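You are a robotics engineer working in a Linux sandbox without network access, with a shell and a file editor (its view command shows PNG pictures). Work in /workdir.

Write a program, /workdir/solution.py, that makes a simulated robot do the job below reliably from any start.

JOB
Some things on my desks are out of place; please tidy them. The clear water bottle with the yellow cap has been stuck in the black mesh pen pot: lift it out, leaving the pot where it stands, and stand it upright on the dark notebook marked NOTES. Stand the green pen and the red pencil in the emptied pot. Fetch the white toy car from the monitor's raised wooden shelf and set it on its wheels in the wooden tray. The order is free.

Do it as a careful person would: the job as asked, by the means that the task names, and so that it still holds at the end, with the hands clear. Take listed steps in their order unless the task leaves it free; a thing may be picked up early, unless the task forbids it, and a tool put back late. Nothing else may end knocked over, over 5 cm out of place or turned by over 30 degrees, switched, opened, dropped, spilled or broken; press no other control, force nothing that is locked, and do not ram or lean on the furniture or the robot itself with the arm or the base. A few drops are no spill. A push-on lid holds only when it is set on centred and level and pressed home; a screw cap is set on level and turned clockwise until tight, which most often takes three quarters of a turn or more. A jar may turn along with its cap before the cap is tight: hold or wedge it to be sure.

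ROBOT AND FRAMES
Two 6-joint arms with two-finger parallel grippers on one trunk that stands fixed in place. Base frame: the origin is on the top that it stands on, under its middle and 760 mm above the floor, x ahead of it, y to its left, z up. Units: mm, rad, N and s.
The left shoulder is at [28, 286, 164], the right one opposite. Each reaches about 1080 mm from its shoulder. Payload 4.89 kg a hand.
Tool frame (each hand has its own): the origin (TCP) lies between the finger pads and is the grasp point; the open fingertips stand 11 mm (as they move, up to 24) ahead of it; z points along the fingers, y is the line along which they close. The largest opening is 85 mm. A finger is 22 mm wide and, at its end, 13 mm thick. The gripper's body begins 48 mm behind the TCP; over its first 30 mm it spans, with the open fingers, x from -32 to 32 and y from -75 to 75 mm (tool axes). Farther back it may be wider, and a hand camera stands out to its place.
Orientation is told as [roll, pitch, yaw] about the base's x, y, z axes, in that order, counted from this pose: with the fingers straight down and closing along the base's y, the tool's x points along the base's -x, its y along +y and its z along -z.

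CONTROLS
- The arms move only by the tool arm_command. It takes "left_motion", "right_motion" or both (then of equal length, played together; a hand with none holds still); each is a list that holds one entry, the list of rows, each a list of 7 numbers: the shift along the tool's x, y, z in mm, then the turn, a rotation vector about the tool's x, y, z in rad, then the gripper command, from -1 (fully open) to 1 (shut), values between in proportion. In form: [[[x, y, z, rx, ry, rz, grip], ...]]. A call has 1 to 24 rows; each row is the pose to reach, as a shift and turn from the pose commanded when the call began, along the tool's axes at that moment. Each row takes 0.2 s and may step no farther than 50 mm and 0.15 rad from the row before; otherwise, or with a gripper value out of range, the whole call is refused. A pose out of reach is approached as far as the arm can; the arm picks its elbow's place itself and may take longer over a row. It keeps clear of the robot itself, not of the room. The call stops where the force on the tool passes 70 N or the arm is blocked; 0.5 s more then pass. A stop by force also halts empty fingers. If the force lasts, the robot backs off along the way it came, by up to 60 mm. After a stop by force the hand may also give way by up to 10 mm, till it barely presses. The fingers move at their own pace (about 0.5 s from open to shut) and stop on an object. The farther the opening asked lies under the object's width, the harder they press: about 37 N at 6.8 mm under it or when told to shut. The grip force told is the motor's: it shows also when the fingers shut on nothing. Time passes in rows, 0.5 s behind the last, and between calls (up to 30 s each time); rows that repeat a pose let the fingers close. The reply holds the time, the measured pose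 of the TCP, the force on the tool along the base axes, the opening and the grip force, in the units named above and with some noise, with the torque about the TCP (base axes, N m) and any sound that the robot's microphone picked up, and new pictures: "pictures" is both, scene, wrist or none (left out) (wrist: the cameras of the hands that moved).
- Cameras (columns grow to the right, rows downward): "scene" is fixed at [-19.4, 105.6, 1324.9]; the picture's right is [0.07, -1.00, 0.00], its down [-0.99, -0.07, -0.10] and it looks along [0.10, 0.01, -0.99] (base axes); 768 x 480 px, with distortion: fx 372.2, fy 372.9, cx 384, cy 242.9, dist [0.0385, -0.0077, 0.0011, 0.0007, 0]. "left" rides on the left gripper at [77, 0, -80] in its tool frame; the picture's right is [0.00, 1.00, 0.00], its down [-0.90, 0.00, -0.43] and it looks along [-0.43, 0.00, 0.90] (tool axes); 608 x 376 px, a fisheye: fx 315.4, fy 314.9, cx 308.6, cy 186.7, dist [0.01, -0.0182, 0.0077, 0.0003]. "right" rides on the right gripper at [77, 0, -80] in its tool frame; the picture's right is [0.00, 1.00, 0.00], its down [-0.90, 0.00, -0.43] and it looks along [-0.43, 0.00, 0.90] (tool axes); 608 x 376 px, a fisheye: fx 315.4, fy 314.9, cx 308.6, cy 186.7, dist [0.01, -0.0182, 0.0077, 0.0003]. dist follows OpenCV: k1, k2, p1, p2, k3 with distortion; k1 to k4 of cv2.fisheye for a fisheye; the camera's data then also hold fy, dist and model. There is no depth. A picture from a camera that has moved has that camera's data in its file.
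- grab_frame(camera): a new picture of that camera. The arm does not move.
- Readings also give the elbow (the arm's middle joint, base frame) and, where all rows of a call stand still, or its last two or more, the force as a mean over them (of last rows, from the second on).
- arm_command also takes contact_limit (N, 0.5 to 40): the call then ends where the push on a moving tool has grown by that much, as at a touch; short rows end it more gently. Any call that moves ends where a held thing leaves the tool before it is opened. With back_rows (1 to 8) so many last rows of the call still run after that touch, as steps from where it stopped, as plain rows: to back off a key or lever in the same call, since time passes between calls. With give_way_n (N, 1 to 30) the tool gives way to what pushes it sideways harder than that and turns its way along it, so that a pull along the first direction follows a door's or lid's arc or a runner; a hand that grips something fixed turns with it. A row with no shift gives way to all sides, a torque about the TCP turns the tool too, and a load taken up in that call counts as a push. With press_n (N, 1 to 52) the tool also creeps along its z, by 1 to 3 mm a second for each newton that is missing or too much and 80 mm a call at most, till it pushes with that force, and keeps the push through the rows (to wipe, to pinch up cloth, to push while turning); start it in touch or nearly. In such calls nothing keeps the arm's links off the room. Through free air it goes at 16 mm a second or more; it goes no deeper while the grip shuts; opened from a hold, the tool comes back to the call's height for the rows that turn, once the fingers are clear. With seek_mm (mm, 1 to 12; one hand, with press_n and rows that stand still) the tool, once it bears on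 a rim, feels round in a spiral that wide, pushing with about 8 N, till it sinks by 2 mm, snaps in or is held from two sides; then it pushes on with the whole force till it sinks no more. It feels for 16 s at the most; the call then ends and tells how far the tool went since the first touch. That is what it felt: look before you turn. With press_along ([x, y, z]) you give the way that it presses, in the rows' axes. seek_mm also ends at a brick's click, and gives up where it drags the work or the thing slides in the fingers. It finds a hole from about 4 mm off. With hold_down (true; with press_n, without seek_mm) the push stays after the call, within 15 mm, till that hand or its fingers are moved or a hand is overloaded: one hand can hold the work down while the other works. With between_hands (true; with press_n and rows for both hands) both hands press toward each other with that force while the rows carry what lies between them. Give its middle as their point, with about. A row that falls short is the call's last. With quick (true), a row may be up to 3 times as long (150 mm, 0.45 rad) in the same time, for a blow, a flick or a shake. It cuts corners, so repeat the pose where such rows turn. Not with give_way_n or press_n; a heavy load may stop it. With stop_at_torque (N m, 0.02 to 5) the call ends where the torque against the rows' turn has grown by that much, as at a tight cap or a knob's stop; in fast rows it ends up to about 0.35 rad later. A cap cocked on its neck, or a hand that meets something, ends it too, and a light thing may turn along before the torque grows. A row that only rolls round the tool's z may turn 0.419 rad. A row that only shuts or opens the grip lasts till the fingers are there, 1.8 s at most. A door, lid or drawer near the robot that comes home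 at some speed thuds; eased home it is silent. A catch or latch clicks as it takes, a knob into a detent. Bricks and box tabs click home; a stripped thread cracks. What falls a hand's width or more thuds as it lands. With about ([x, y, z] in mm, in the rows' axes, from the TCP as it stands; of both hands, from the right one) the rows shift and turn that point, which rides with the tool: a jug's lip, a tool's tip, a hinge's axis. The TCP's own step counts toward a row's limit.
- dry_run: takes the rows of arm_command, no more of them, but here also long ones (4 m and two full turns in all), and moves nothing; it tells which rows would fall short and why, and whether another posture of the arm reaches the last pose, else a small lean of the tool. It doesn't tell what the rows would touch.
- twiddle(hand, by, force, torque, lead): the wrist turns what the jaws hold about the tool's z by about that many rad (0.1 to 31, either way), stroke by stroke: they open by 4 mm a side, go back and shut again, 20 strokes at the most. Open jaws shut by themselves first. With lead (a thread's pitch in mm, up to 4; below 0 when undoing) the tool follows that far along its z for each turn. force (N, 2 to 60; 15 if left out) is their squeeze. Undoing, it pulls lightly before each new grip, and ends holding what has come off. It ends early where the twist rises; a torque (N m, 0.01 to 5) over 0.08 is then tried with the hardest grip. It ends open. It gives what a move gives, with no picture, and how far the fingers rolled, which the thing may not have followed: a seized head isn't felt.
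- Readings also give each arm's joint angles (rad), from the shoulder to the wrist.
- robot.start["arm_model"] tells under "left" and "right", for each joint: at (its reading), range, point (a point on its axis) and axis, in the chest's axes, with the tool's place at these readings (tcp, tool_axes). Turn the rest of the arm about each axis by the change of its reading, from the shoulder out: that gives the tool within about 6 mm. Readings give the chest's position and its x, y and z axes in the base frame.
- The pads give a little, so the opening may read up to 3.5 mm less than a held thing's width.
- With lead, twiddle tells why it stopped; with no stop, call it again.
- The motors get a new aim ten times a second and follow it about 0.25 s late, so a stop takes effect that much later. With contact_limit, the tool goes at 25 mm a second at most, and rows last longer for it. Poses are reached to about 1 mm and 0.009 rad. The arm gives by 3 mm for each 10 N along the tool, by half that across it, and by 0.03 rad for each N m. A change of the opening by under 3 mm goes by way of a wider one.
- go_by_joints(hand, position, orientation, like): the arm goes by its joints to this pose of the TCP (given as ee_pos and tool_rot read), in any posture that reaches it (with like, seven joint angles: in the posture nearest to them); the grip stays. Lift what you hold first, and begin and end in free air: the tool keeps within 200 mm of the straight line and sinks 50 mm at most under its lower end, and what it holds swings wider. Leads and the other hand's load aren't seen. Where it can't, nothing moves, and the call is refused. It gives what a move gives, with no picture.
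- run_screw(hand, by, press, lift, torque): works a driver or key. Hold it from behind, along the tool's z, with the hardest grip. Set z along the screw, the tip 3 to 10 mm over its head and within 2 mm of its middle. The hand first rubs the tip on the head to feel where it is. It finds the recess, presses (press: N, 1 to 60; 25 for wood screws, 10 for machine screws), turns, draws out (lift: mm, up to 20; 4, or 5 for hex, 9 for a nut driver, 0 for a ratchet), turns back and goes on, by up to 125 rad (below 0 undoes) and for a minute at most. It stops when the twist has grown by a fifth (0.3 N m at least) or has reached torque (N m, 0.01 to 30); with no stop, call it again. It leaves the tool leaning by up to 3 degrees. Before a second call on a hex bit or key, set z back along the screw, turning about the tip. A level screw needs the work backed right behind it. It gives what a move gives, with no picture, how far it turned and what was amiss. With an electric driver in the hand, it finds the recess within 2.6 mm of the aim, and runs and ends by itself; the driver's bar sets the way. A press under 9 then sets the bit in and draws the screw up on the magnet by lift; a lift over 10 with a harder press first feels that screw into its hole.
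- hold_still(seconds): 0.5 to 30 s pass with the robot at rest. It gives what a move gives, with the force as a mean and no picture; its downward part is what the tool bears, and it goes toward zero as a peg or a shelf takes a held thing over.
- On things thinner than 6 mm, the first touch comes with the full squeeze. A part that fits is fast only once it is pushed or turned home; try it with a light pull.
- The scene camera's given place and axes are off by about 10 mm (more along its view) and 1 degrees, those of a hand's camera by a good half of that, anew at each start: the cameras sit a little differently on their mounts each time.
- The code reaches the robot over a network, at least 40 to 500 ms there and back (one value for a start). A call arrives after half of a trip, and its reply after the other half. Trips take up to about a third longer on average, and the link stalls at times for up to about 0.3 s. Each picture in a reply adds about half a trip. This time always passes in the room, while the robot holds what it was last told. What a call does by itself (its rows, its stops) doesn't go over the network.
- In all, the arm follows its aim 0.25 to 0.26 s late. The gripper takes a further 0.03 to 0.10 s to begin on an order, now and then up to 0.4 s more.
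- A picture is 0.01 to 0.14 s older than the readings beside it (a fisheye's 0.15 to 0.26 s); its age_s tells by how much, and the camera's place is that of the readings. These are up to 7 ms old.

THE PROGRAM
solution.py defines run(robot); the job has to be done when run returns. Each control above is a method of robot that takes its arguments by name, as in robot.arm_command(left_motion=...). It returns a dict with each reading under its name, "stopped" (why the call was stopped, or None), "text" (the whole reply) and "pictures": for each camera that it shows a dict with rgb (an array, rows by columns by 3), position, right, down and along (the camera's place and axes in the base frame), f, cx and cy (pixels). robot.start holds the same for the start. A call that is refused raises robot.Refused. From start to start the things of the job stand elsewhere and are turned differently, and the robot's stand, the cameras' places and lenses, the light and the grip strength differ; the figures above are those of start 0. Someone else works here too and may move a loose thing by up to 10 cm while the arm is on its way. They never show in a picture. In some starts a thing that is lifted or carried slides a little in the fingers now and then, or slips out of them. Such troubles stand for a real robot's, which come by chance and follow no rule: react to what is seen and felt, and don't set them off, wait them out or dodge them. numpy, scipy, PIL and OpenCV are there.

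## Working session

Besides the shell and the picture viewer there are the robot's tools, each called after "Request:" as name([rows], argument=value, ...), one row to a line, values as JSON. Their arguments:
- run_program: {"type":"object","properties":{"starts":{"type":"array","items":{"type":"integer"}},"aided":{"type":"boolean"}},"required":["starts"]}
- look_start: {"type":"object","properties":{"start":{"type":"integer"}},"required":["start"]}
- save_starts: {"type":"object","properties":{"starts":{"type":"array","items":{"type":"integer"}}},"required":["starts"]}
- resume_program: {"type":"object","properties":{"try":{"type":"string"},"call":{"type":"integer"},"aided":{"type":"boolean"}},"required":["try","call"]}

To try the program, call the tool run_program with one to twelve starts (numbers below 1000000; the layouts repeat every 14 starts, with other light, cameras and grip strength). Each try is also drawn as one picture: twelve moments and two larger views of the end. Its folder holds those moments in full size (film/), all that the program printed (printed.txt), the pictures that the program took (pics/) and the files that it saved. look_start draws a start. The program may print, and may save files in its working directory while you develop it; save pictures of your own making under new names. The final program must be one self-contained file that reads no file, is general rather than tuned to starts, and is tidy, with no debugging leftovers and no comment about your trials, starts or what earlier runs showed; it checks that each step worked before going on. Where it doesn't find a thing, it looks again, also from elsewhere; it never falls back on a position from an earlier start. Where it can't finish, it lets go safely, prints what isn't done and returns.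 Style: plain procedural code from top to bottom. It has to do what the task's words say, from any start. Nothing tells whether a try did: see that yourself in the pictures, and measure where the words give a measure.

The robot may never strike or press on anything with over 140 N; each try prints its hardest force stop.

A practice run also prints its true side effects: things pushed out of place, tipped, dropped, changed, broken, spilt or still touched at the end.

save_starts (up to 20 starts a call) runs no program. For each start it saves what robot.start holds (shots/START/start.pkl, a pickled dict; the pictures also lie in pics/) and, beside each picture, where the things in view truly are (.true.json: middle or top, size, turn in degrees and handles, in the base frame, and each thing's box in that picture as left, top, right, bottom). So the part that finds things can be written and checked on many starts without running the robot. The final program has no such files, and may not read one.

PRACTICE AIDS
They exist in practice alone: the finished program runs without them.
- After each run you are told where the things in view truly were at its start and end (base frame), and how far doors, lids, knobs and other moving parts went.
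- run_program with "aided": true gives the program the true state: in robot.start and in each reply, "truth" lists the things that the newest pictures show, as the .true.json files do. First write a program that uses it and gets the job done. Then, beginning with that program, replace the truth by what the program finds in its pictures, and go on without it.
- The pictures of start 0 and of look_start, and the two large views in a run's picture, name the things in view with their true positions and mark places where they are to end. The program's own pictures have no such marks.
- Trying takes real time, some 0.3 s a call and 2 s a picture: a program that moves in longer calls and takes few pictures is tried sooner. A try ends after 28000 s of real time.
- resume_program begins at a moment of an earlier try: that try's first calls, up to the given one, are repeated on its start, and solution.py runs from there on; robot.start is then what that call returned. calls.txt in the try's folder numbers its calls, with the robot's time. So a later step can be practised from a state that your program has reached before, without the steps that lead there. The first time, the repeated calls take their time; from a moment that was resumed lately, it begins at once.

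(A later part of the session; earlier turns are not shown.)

View /workdir/dev/s0big.png

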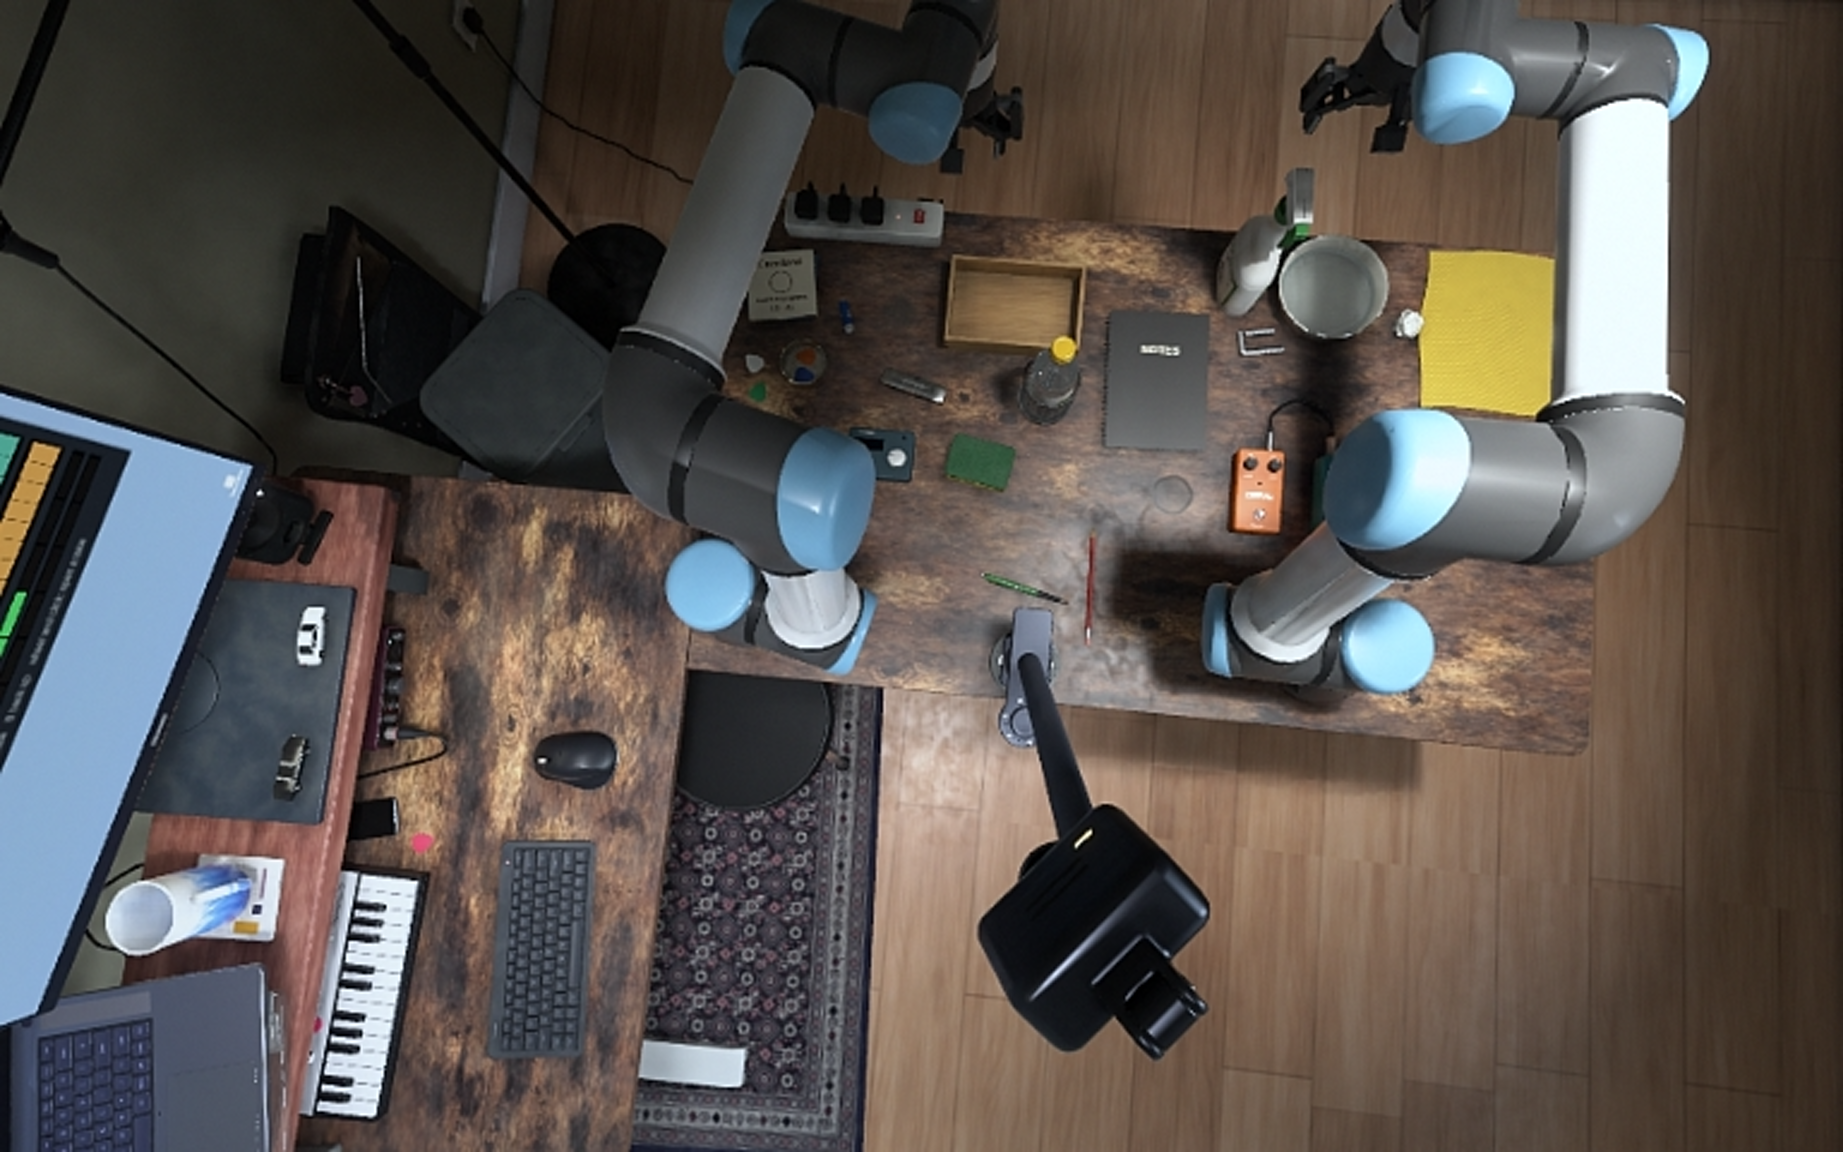

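View /workdir/dev/m0.png

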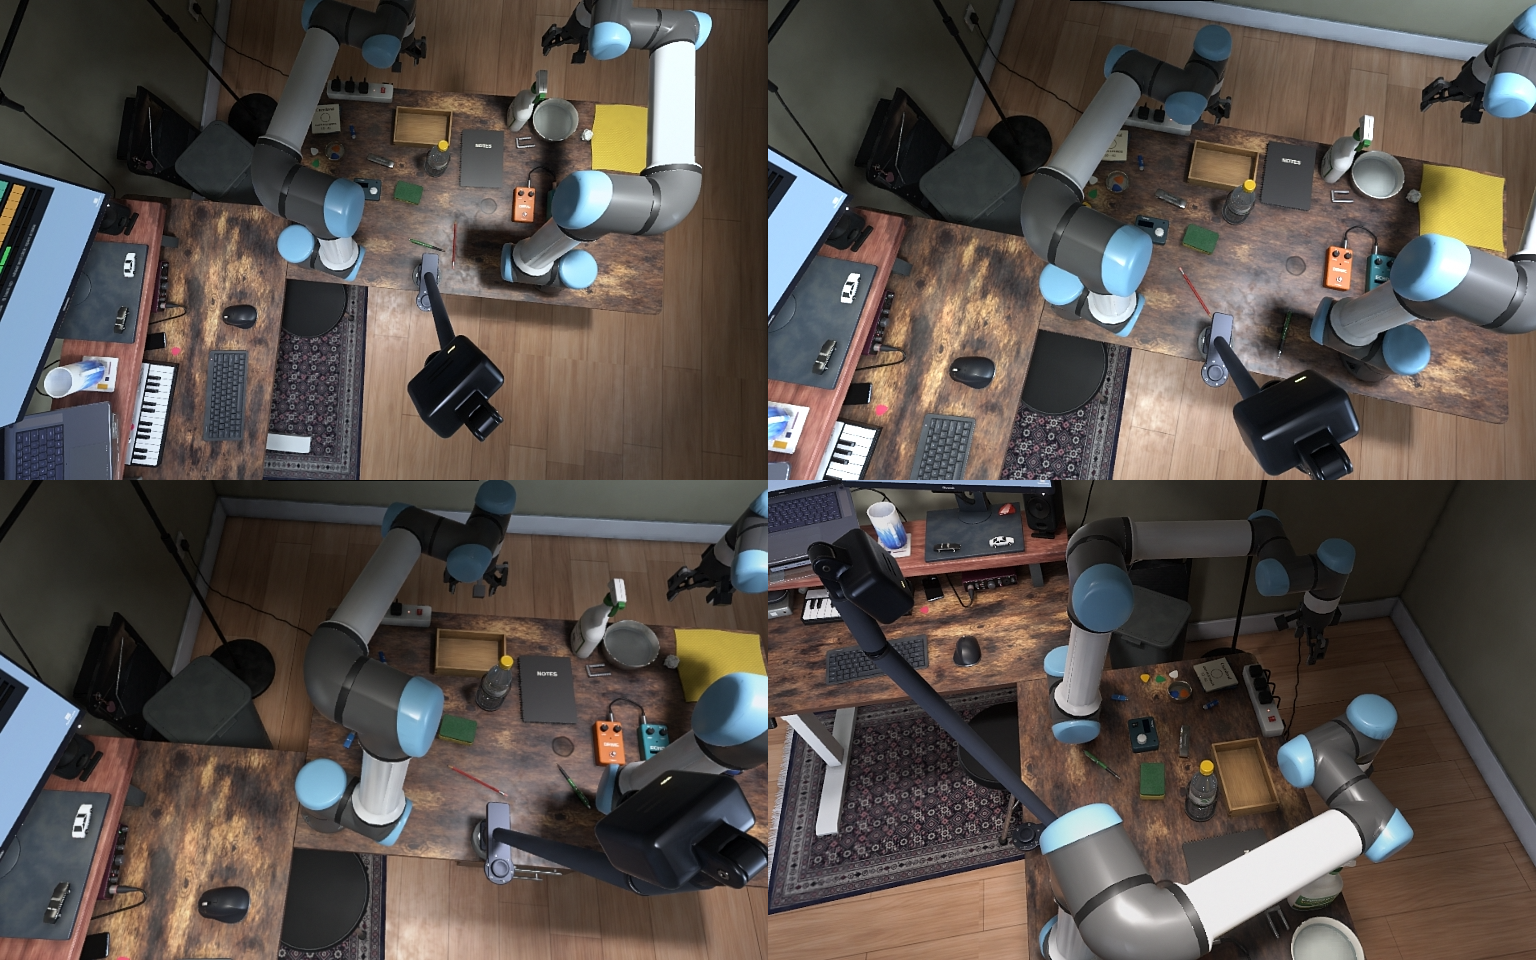

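View /workdir/dev/m1.png

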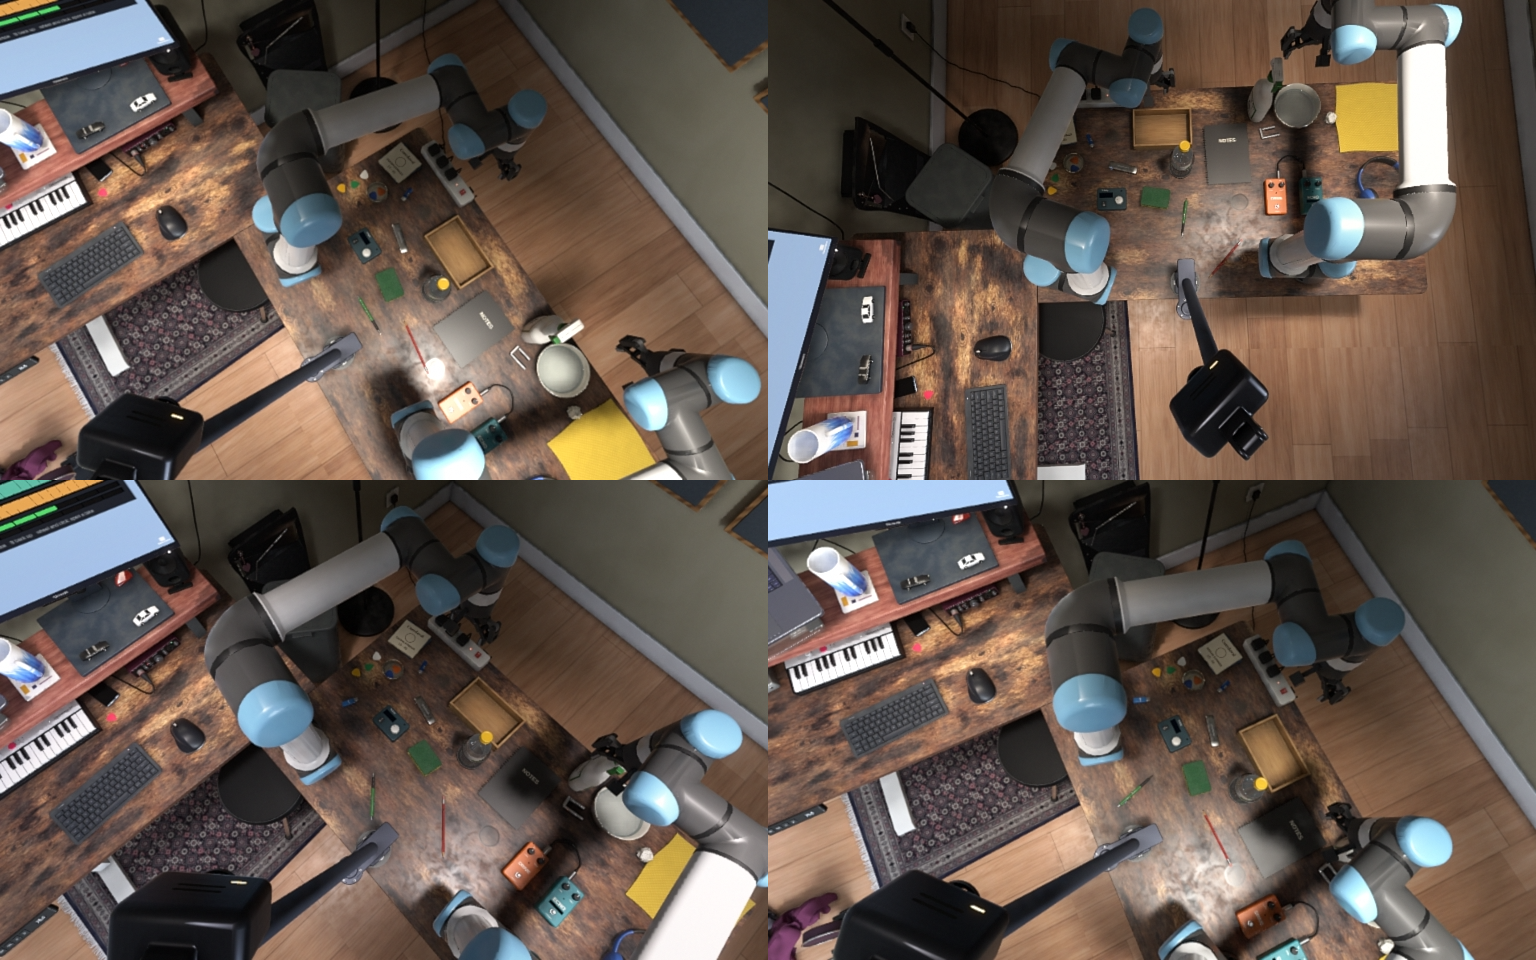

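View /workdir/dev/m2.png

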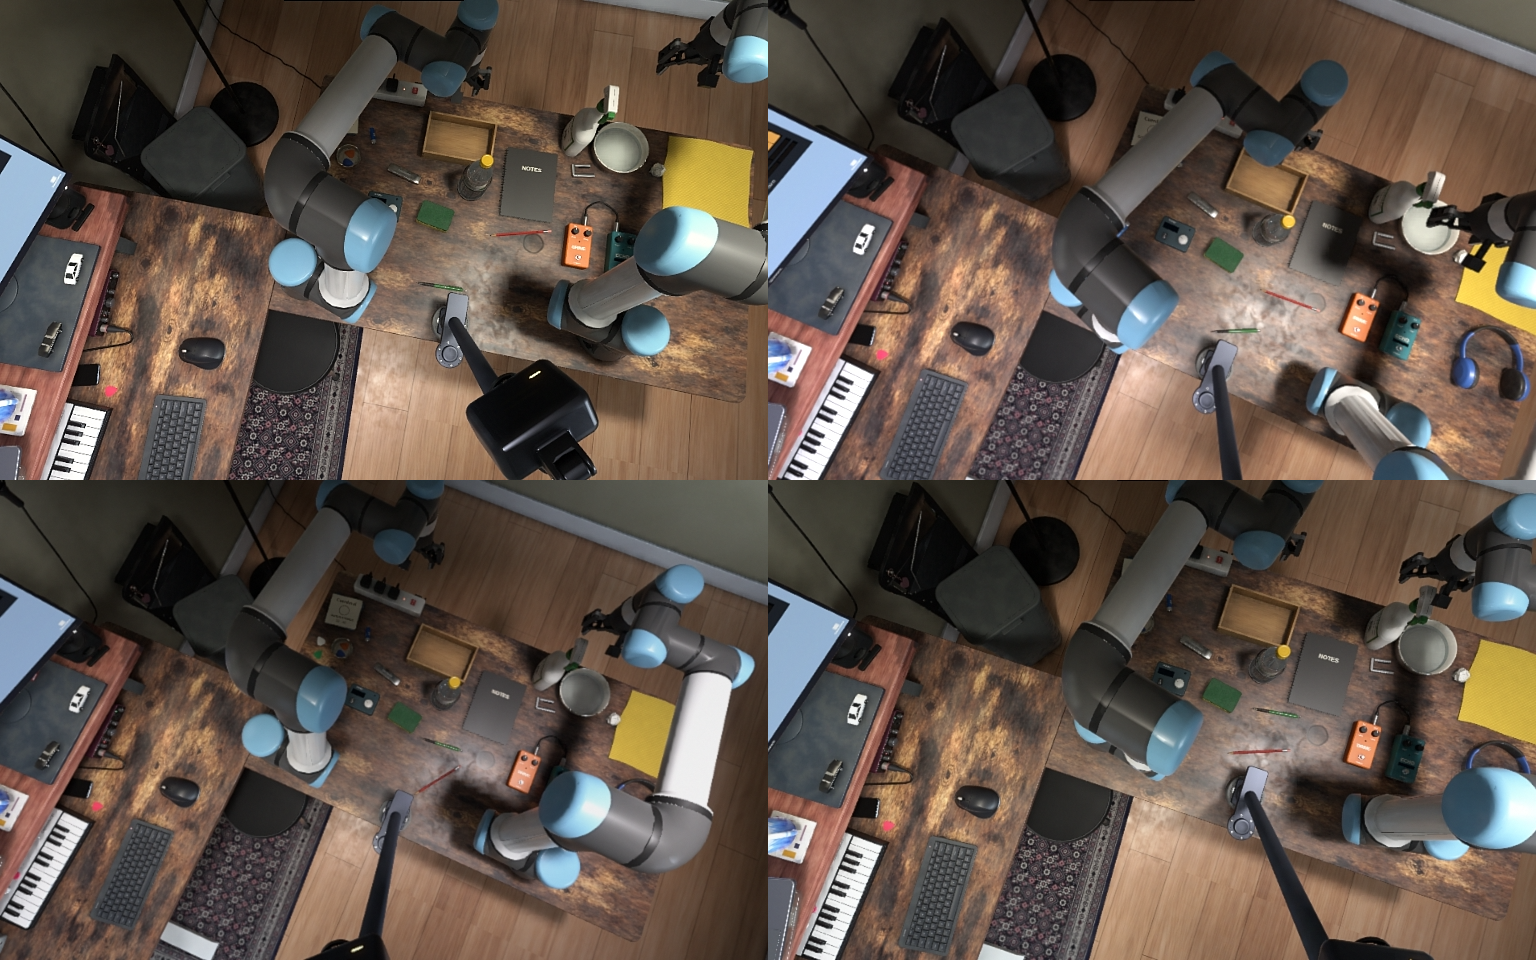

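View /workdir/dev/m3.png

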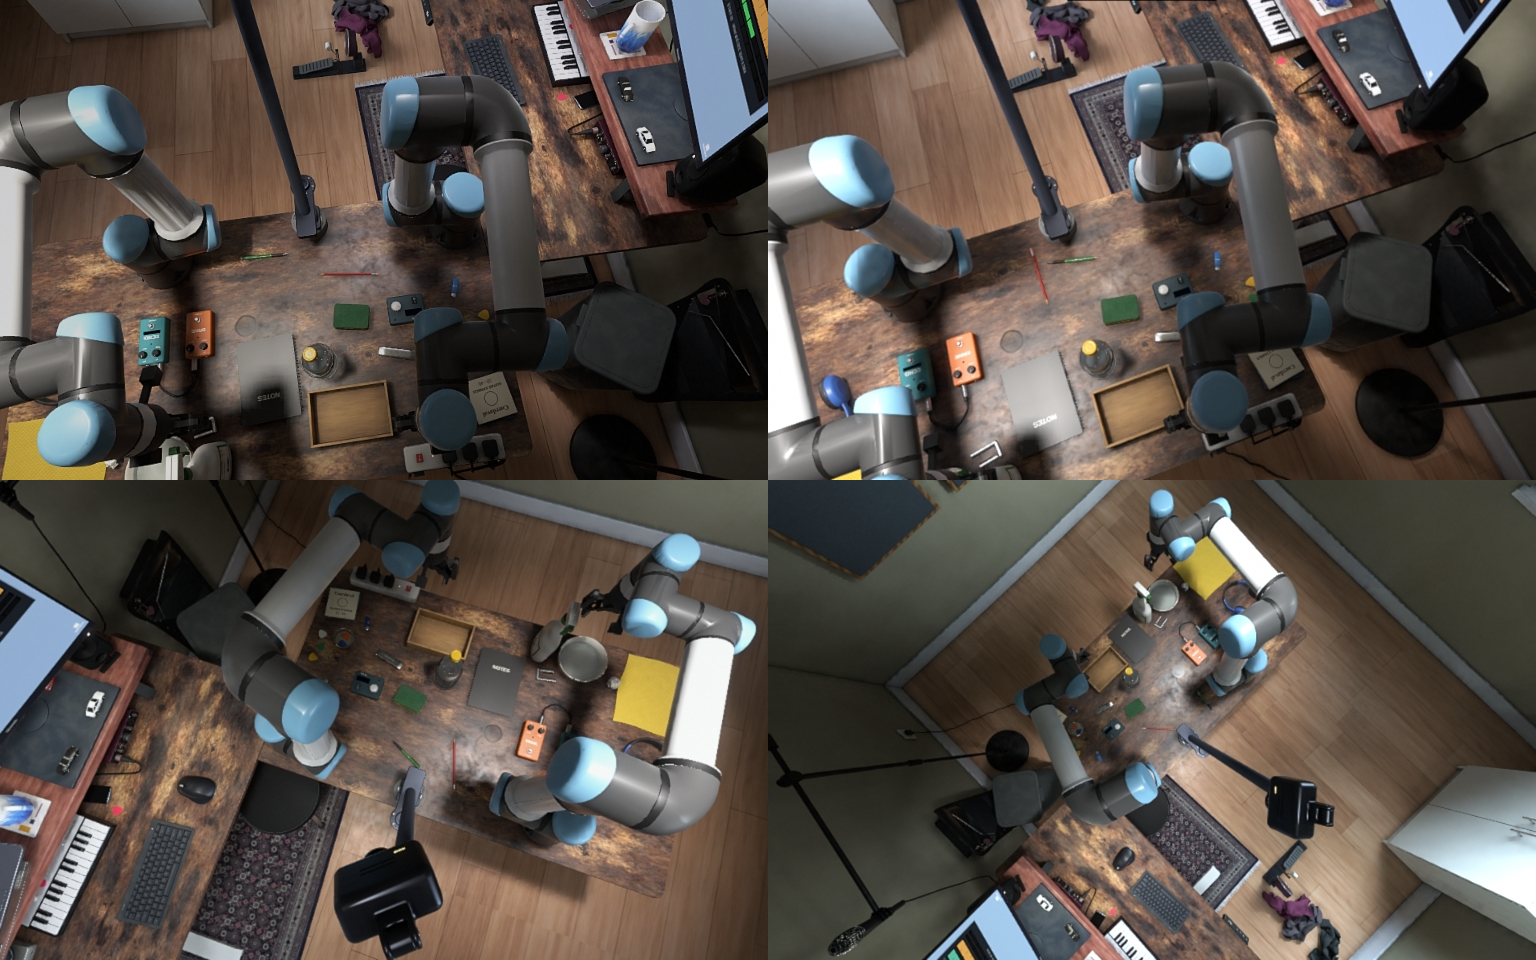

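Request:
save_starts(starts=[20,21,22,23,24,25,26,27,28,29,30,31,32,33,34,35,36,37,38,39])

```text
shots/20: start.pkl, pics/000_scene.true.json, pics/000_right.true.json, pics/000_left.true.json
shots/21: start.pkl, pics/000_scene.true.json, pics/000_right.true.json, pics/000_left.true.json
shots/22: start.pkl, pics/000_scene.true.json, pics/000_right.true.json, pics/000_left.true.json
shots/23: start.pkl, pics/000_scene.true.json, pics/000_right.true.json, pics/000_left.true.json
shots/24: start.pkl, pics/000_scene.true.json, pics/000_right.true.json, pics/000_left.true.json
shots/25: start.pkl, pics/000_scene.true.json, pics/000_right.true.json, pics/000_left.true.json
shots/26: start.pkl, pics/000_scene.true.json, pics/000_right.true.json, pics/000_left.true.json
shots/27: start.pkl, pics/000_scene.true.json, pics/000_right.true.json, pics/000_left.true.json
shots/28: start.pkl, pics/000_scene.true.json, pics/000_right.true.json, pics/000_left.true.json
shots/29: start.pkl, pics/000_scene.true.json, pics/000_right.true.json, pics/000_left.true.json
shots/30: start.pkl, pics/000_scene.true.json, pics/000_right.true.json, pics/000_left.true.json
shots/31: start.pkl, pics/000_scene.true.json, pics/000_right.true.json, pics/000_left.true.json
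shots/32: start.pkl, pics/000_scene.true.json, pics/000_right.true.json, pics/000_left.true.json
shots/33: start.pkl, pics/000_scene.true.json, pics/000_right.true.json, pics/000_left.true.json
shots/34: start.pkl, pics/000_scene.true.json, pics/000_right.true.json, pics/000_left.true.json
shots/35: start.pkl, pics/000_scene.true.json, pics/000_right.true.json, pics/000_left.true.json
shots/36: start.pkl, pics/000_scene.true.json, pics/000_right.true.json, pics/000_left.true.json
shots/37: start.pkl, pics/000_scene.true.json, pics/000_right.true.json, pics/000_left.true.json
shots/38: start.pkl, pics/000_scene.true.json, pics/000_right.true.json, pics/000_left.true.json
shots/39: start.pkl, pics/000_scene.true.json, pics/000_right.true.json, pics/000_left.true.json
```

```bash
cd /workdir; python3 -c "
import cv2,numpy as np
ims=[cv2.imread(f'shots/{s}/pics/000_scene.png') for s in [17,18,19]]
ims.append(cv2.resize(cv2.imread('shots/18/pics/000_left.png'),(768,480)))
cv2.imwrite(f'dev/m4.png',np.vstack([np.hstack(ims[:2]),np.hstack(ims[2:])]))
"
```

```text
(no output)
```

View /workdir/dev/m4.png

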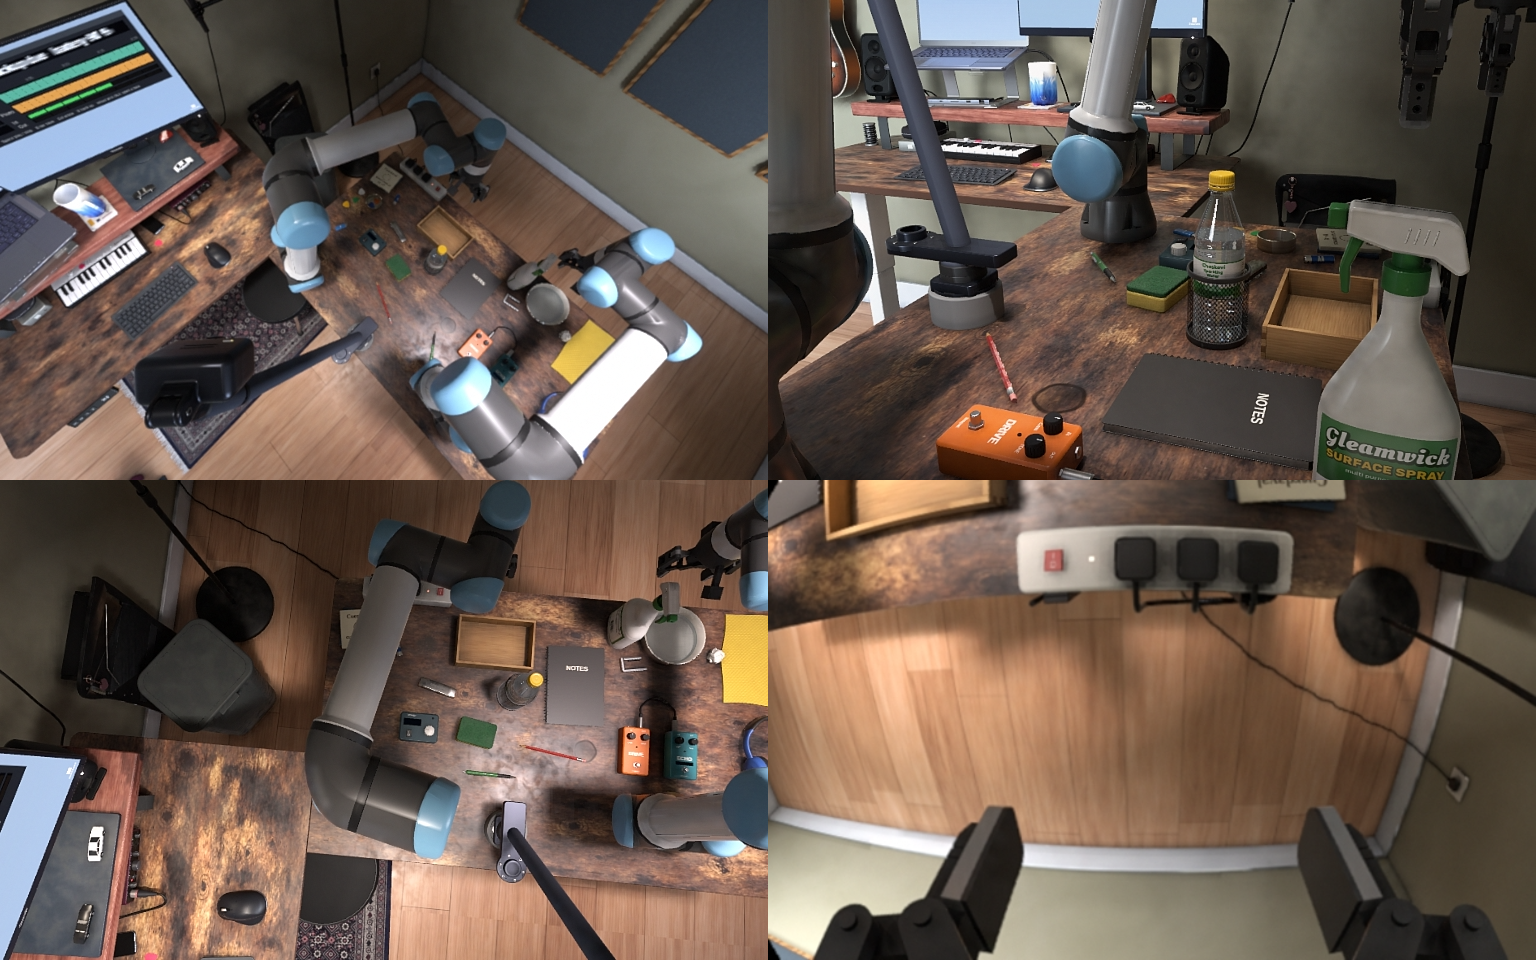

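```bash
cd /workdir; python3 -c "
import json,glob,pickle
for s in range(20,40):
    try: d=json.load(open(f'shots/{s}/pics/000_scene.true.json'))
    except: continue
    p=pickle.load(open(f'shots/{s}/start.pkl','rb'))
    print('== start',s, s%14, p['left_ee_pos'],p['right_ee_pos'], p['pictures']['scene']['position'],p['pictures']['scene']['f'],p['pictures']['scene']['model'],p['pictures']['left']['f'],p['pictures']['right']['f'], p['pictures']['left']['rgb'].shape)
    print('   ',[(t['name'][:6],t.get('centre',t.get('top'))[:2],t['yaw']) for t in d['things'] if t['name'] in ('water bottle','notebook','pen','pencil','toy coupe','wooden tray','spray bottle') and 'centre' in t])
import cv2,numpy as np
ims=[cv2.resize(cv2.imread(f'shots/{s}/pics/000_scene.png'),(384,240),interpolation=cv2.INTER_AREA) for s in range(20,40)]
cv2.imwrite('dev/m5.png',np.vstack([np.hstack(ims[k:k+4]) for k in range(0,20,4)]))
"
```

```text
== start 20 6 [578.3, 190.7, 309.6] [523.2, -311.5, 257.9] [  87.8  175.9 1319.6] 271.1 radial 315.4 315.4 (376, 608, 3)
    [('water ', [400.0, 0.0], 0.0), ('notebo', [440.0, -160.0], -88.0), ('pen', [220.0, -5.0], 171.0), ('pencil', [78.0, -143.0], 137.0), ('toy co', [-53.0, 947.0], 4.0), ('spray ', [600.0, -270.0], 0.0)]
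== start 21 7 [527.8, 190.2, 342.3] [647.9, -298.2, 299.0] [ 131.1   98.1 1341.7] 396.0 radial 315.4 315.4 (376, 608, 3)
    [('water ', [400.0, 0.0], 0.0), ('notebo', [440.0, -160.0], -88.0), ('pen', [101.0, 114.0], 46.0), ('pencil', [192.0, -90.0], -136.0), ('toy co', [-53.0, 947.0], 4.0), ('spray ', [600.0, -270.0], 0.0), ('wooden', [530.0, 60.0], 90.0)]
== start 22 8 [587.5, 199.6, 355.4] [630.0, -310.5, 291.5] [ -19.6   46.7 1326.9] 418.4 radial 315.4 315.4 (376, 608, 3)
    [('water ', [350.0, 0.0], 0.0), ('notebo', [390.0, -160.0], -88.0), ('pen', [61.0, 133.0], 17.0), ('pencil', [219.0, -89.0], 91.0), ('toy co', [-103.0, 947.0], 4.0), ('spray ', [550.0, -270.0], 0.0), ('wooden', [480.0, 60.0], 90.0)]
== start 23 9 [544.4, 135.7, 280.7] [492.1, -269.1, 323.2] [  -2.4   90.8 1258.4] 428.7 radial 315.4 315.4 (376, 608, 3)
    [('water ', [400.0, 0.0], 0.0), ('notebo', [440.0, -160.0], -88.0), ('pen', [98.0, 39.0], 92.0), ('pencil', [292.0, -161.0], 105.0), ('toy co', [-53.0, 947.0], 4.0), ('spray ', [600.0, -270.0], 0.0), ('wooden', [530.0, 60.0], 90.0)]
== start 24 10 [543.9, 137.6, 349.3] [492.3, -357.6, 277.3] [ -94.9  187.  1289.5] 469.1 radial 315.4 315.4 (376, 608, 3)
    [('water ', [400.0, 0.0], 0.0), ('notebo', [440.0, -160.0], -88.0), ('pen', [109.0, -22.0], 115.0), ('pencil', [249.0, -132.0], 94.0), ('toy co', [-53.0, 947.0], 4.0), ('spray ', [600.0, -270.0], 0.0)]
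== start 25 11 [544.2, 136.7, 339.5] [648.0, -353.5, 280.9] [  68.6  194.2 1360.7] 285.5 radial 315.4 315.4 (376, 608, 3)
    [('water ', [400.0, 0.0], 0.0), ('notebo', [440.0, -160.0], -88.0), ('pen', [260.0, -50.0], 96.0), ('pencil', [152.0, -84.0], 145.0), ('toy co', [-53.0, 947.0], 4.0), ('spray ', [600.0, -270.0], 0.0), ('wooden', [530.0, 60.0], 90.0)]
== start 26 12 [643.5, 330.2, 305.6] [529.1, -187.2, 354.9] [ 401.   463.9 1305.8] 529.8 radial 315.4 315.4 (376, 608, 3)
    [('water ', [350.0, 50.0], 0.0), ('notebo', [390.0, -110.0], -88.0), ('pen', [245.0, -20.0], 98.0), ('pencil', [125.0, -9.0], 111.0), ('toy co', [-103.0, 997.0], 4.0), ('spray ', [550.0, -220.0], 0.0)]
== start 27 13 [544.4, 135.8, 277.9] [589.2, -249.4, 355.9] [  60.5  121.  1323. ] 314.3 radial 315.4 315.4 (376, 608, 3)
    [('water ', [400.0, 0.0], 0.0), ('notebo', [416.0, -140.0], -87.0), ('pen', [79.0, -139.0], 87.0), ('pencil', [165.0, 97.0], -98.0), ('toy co', [-53.0, 947.0], 4.0), ('spray ', [600.0, -270.0], 0.0), ('wooden', [530.0, 60.0], 90.0)]
== start 28 0 [546.2, 128.7, 307.8] [506.0, -344.9, 301.7] [  44.6  178.2 1321.4] 441.2 radial 315.4 315.4 (376, 608, 3)
    [('water ', [400.0, 0.0], 0.0), ('notebo', [440.0, -160.0], -88.0), ('pen', [108.0, 7.0], -103.0), ('pencil', [122.0, -89.0], 1.0), ('toy co', [-53.0, 947.0], 4.0), ('spray ', [600.0, -270.0], 0.0), ('wooden', [530.0, 60.0], 90.0)]
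== start 29 1 [535.7, 167.2, 322.9] [616.9, -370.6, 329.9] [  82.   147.5 1380.8] 285.4 radial 315.4 315.4 (376, 608, 3)
    [('water ', [400.0, 0.0], 0.0), ('notebo', [440.0, -160.0], -88.0), ('pen', [115.0, 47.0], 63.0), ('pencil', [132.0, -109.0], 16.0), ('toy co', [-53.0, 947.0], 4.0), ('spray ', [600.0, -270.0], 0.0), ('wooden', [530.0, 60.0], 90.0)]
== start 30 2 [610.2, 227.4, 332.2] [495.6, -263.1, 279.7] [  35.3  244.8 1313. ] 283.0 radial 315.4 315.4 (376, 608, 3)
    [('water ', [400.0, 0.0], 0.0), ('notebo', [550.0, -141.0], -89.0), ('pen', [69.0, -188.0], 172.0), ('pencil', [133.0, 77.0], -138.0), ('toy co', [-53.0, 947.0], 4.0), ('spray ', [600.0, -270.0], 0.0)]
== start 31 3 [532.3, 177.5, 304.6] [486.2, -279.7, 307.6] [  16.3  273.7 1287.4] 478.3 radial 315.4 315.4 (376, 608, 3)
    [('water ', [400.0, 0.0], 0.0), ('notebo', [440.0, -160.0], -88.0), ('pen', [162.0, -219.0], 34.0), ('pencil', [154.0, 33.0], 66.0), ('toy co', [-53.0, 947.0], 4.0), ('spray ', [600.0, -270.0], 0.0), ('wooden', [530.0, 60.0], 90.0)]
== start 32 4 [575.4, 303.6, 294.0] [545.0, -133.3, 339.7] [  93.9 -561.6 1306.4] 563.8 radial 315.4 315.4 (376, 608, 3)
    [('water ', [350.0, 50.0], 0.0), ('notebo', [390.0, -110.0], -88.0), ('pen', [112.0, 219.0], -50.0), ('pencil', [120.0, -111.0], 132.0), ('toy co', [-103.0, 997.0], 4.0), ('spray ', [550.0, -220.0], 0.0), ('wooden', [480.0, 110.0], 90.0)]
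== start 33 5 [606.2, 148.5, 276.1] [642.4, -394.9, 294.1] [  53.5  -73.3 1344.9] 419.2 radial 315.4 315.4 (376, 608, 3)
    [('water ', [350.0, 0.0], 0.0), ('notebo', [390.0, -160.0], -88.0), ('pen', [135.0, 45.0], -91.0), ('pencil', [207.0, -116.0], 82.0), ('toy co', [-103.0, 947.0], 4.0), ('spray ', [550.0, -270.0], 0.0), ('wooden', [480.0, 60.0], 90.0)]
== start 34 6 [543.5, 138.8, 332.4] [549.5, -395.7, 328.8] [  63.   175.1 1381.1] 288.1 radial 315.4 315.4 (376, 608, 3)
    [('water ', [400.0, 0.0], 0.0), ('notebo', [440.0, -160.0], -88.0), ('pen', [220.0, -5.0], 171.0), ('pencil', [78.0, -143.0], 137.0), ('toy co', [-53.0, 947.0], 4.0), ('spray ', [600.0, -270.0], 0.0), ('wooden', [530.0, 60.0], 90.0)]
== start 35 7 [519.4, 212.4, 300.5] [504.6, -245.2, 312.5] [  89.9  247.  1288.5] 418.6 radial 315.4 315.4 (376, 608, 3)
    [('water ', [400.0, 0.0], 0.0), ('notebo', [440.0, -160.0], -88.0), ('pen', [101.0, 114.0], 46.0), ('pencil', [192.0, -90.0], -136.0), ('toy co', [-53.0, 947.0], 4.0), ('spray ', [600.0, -270.0], 0.0), ('wooden', [530.0, 60.0], 90.0)]
== start 36 8 [578.4, 247.6, 326.0] [503.3, -247.5, 309.9] [ 162.5  204.1 1300.5] 354.0 radial 315.4 315.4 (376, 608, 3)
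    [('water ', [350.0, 0.0], 0.0), ('notebo', [390.0, -160.0], -88.0), ('pen', [61.0, 133.0], 17.0), ('pencil', [219.0, -89.0], 91.0), ('toy co', [-103.0, 947.0], 4.0), ('spray ', [550.0, -270.0], 0.0)]
== start 37 9 [544.8, 133.7, 274.6] [556.6, -305.8, 334.6] [-156.6   97.6 1270.6] 461.4 radial 315.4 315.4 (376, 608, 3)
    [('water ', [400.0, 0.0], 0.0), ('notebo', [440.0, -160.0], -88.0), ('pen', [98.0, 39.0], 92.0), ('pencil', [292.0, -161.0], 105.0), ('toy co', [-53.0, 947.0], 4.0), ('spray ', [600.0, -270.0], 0.0), ('wooden', [530.0, 60.0], 90.0)]
== start 38 10 [552.1, 98.1, 327.9] [485.8, -346.0, 297.3] [   8.9   38.4 1282.4] 445.8 radial 315.4 315.4 (376, 608, 3)
    [('water ', [400.0, 0.0], 0.0), ('notebo', [440.0, -160.0], -88.0), ('pen', [109.0, -22.0], 115.0), ('pencil', [249.0, -132.0], 94.0), ('toy co', [-53.0, 947.0], 4.0), ('spray ', [600.0, -270.0], 0.0)]
== start 39 11 [539.9, 152.2, 322.3] [492.7, -268.1, 325.8] [-223.9   31.  1544. ] 618.4 radial 315.4 315.4 (376, 608, 3)
    [('water ', [400.0, 0.0], 0.0), ('notebo', [440.0, -160.0], -88.0), ('pen', [260.0, -50.0], 96.0), ('pencil', [152.0, -84.0], 145.0), ('toy co', [-53.0, 947.0], 4.0), ('spray ', [600.0, -270.0], 0.0), ('wooden', [530.0, 60.0], 90.0)]
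```

View /workdir/dev/m5.png

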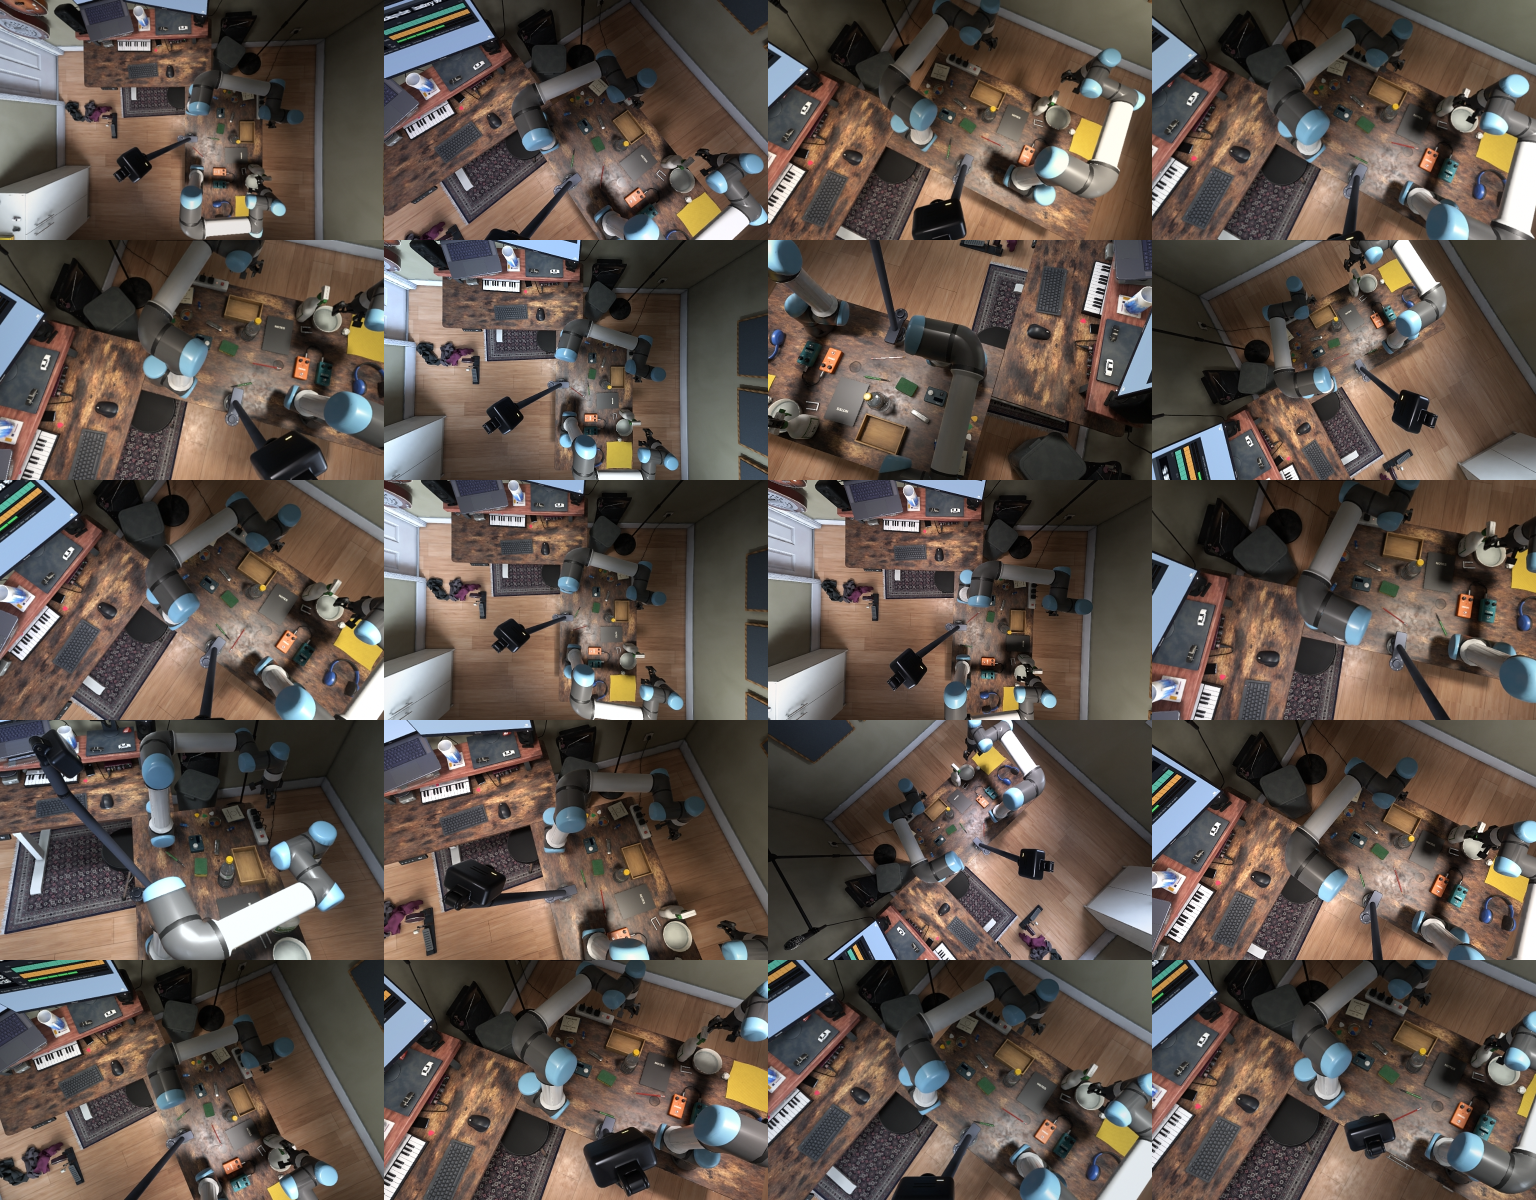

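```bash
mkdir -p /workdir/dev && cd /workdir/dev && cat > base0.py <<'EOF'
import math, pickle
import numpy as np, cv2
from scipy.spatial.transform import Rotation as Rot
R0 = np.diag([-1.0, 1.0, -1.0])
S = {}
def note(r):
    S['r'] = r
    return r
def pose(h):
    r = S['r']
    return np.array(r[h+'_ee_pos'], float), Rot.from_euler('xyz', r[h+'_tool_rot']).as_matrix() @ R0
def ori(yaw, pitch=0.0):
    # pitch > 0: fingers lean away from the camera side (forward)
    return Rot.from_euler('z', yaw, degrees=True).as_matrix() @ Rot.from_euler('y', -pitch, degrees=True).as_matrix() @ R0
def rows_to(h, way, grip, step=45.0, turn=0.14):
    p0, Ra = pose(h); out = []; p, R = p0, Ra
    for q, Q in way:
        q = np.array(q, float)
        rv = Rot.from_matrix(R.T @ Q).as_rotvec()
        n = max(1, int(math.ceil(max(np.linalg.norm(q-p)/step, np.linalg.norm(rv)/turn))))
        for i in range(1, n+1):
            out.append((p+(q-p)*i/n, R @ Rot.from_rotvec(rv*i/n).as_matrix()))
        p, R = q, Q
    return out
def rel(h, poses, grip):
    p0, Ra = pose(h)
    return [[*map(float, Ra.T @ (q-p0)), *map(float, Rot.from_matrix(Ra.T @ Q).as_rotvec()), grip] for q, Q in poses]
def move(h, way, grip=-1, step=45.0, **kw):
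    ps = rows_to(h, way, grip, step)
    while ps:
        n = 18
        r = note(S['robot'].arm_command(**{h+'_motion': [rel(h, ps[:n], grip)]}, **kw))
        ps = ps[n:]
        if r['stopped']:
            print('STOP', r['stopped']); break
    return r
def snap(h, name):
    r = S['robot'].grab_frame(camera=h)
    p = dict(r['pictures'][h]); p['tool'] = pose(h) if h != 'scene' else None
    p['truth'] = r.get('truth')
    pickle.dump(p, open(name+'.pkl', 'wb'))
    return r
EOF
cat base0.py > ../solution.py; cat >> ../solution.py <<'EOF'
def run(robot):
    S['robot'] = robot; note(robot.start)
    print([a for a in dir(robot) if not a.startswith('_')])
    for h in ('left', 'right'):
        p, R = pose(h)
        r = move(h, [([p[0], p[1], 420], R)])
    print(r['text']); print(r.keys())
    r = move('right', [([450, -520, 420], ori(0))])
    r = move('left', [([330, 0, 420], ori(0, -20))])
    print(r['text'])
    r = snap('left', 'a1'); print(r['text'], r.keys())
    r = move('left', [([300, 100, 400], ori(-90, -10))])
    snap('left', 'a2')
    r = robot.dry_run(left_motion=[rel('left', [(np.array([98., 39, 200]), ori(-90)), (np.array([98., 39, 25]), ori(-90)), (np.array([60., 0, 25]), ori(-90)), (np.array([0., 0, 25]), ori(-90))], -1)])
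    print(r)
    r = move('left', [([400, 300, 420], ori(0, 0)), ([400, 600, 420], ori(45, 0)), ([150, 780, 420], ori(90, 10))])
    print(r['text'])
    snap('left', 'a3')
    r = move('left', [([-50, 780, 420], ori(90, 10))])
    snap('left', 'a4')
    r = move('left', [([-50, 800, 320], ori(90, 25))])
    snap('left', 'a5')
    print(r['text'])
    snap('scene', 'a6')
EOF
```

```text
(no output)
```

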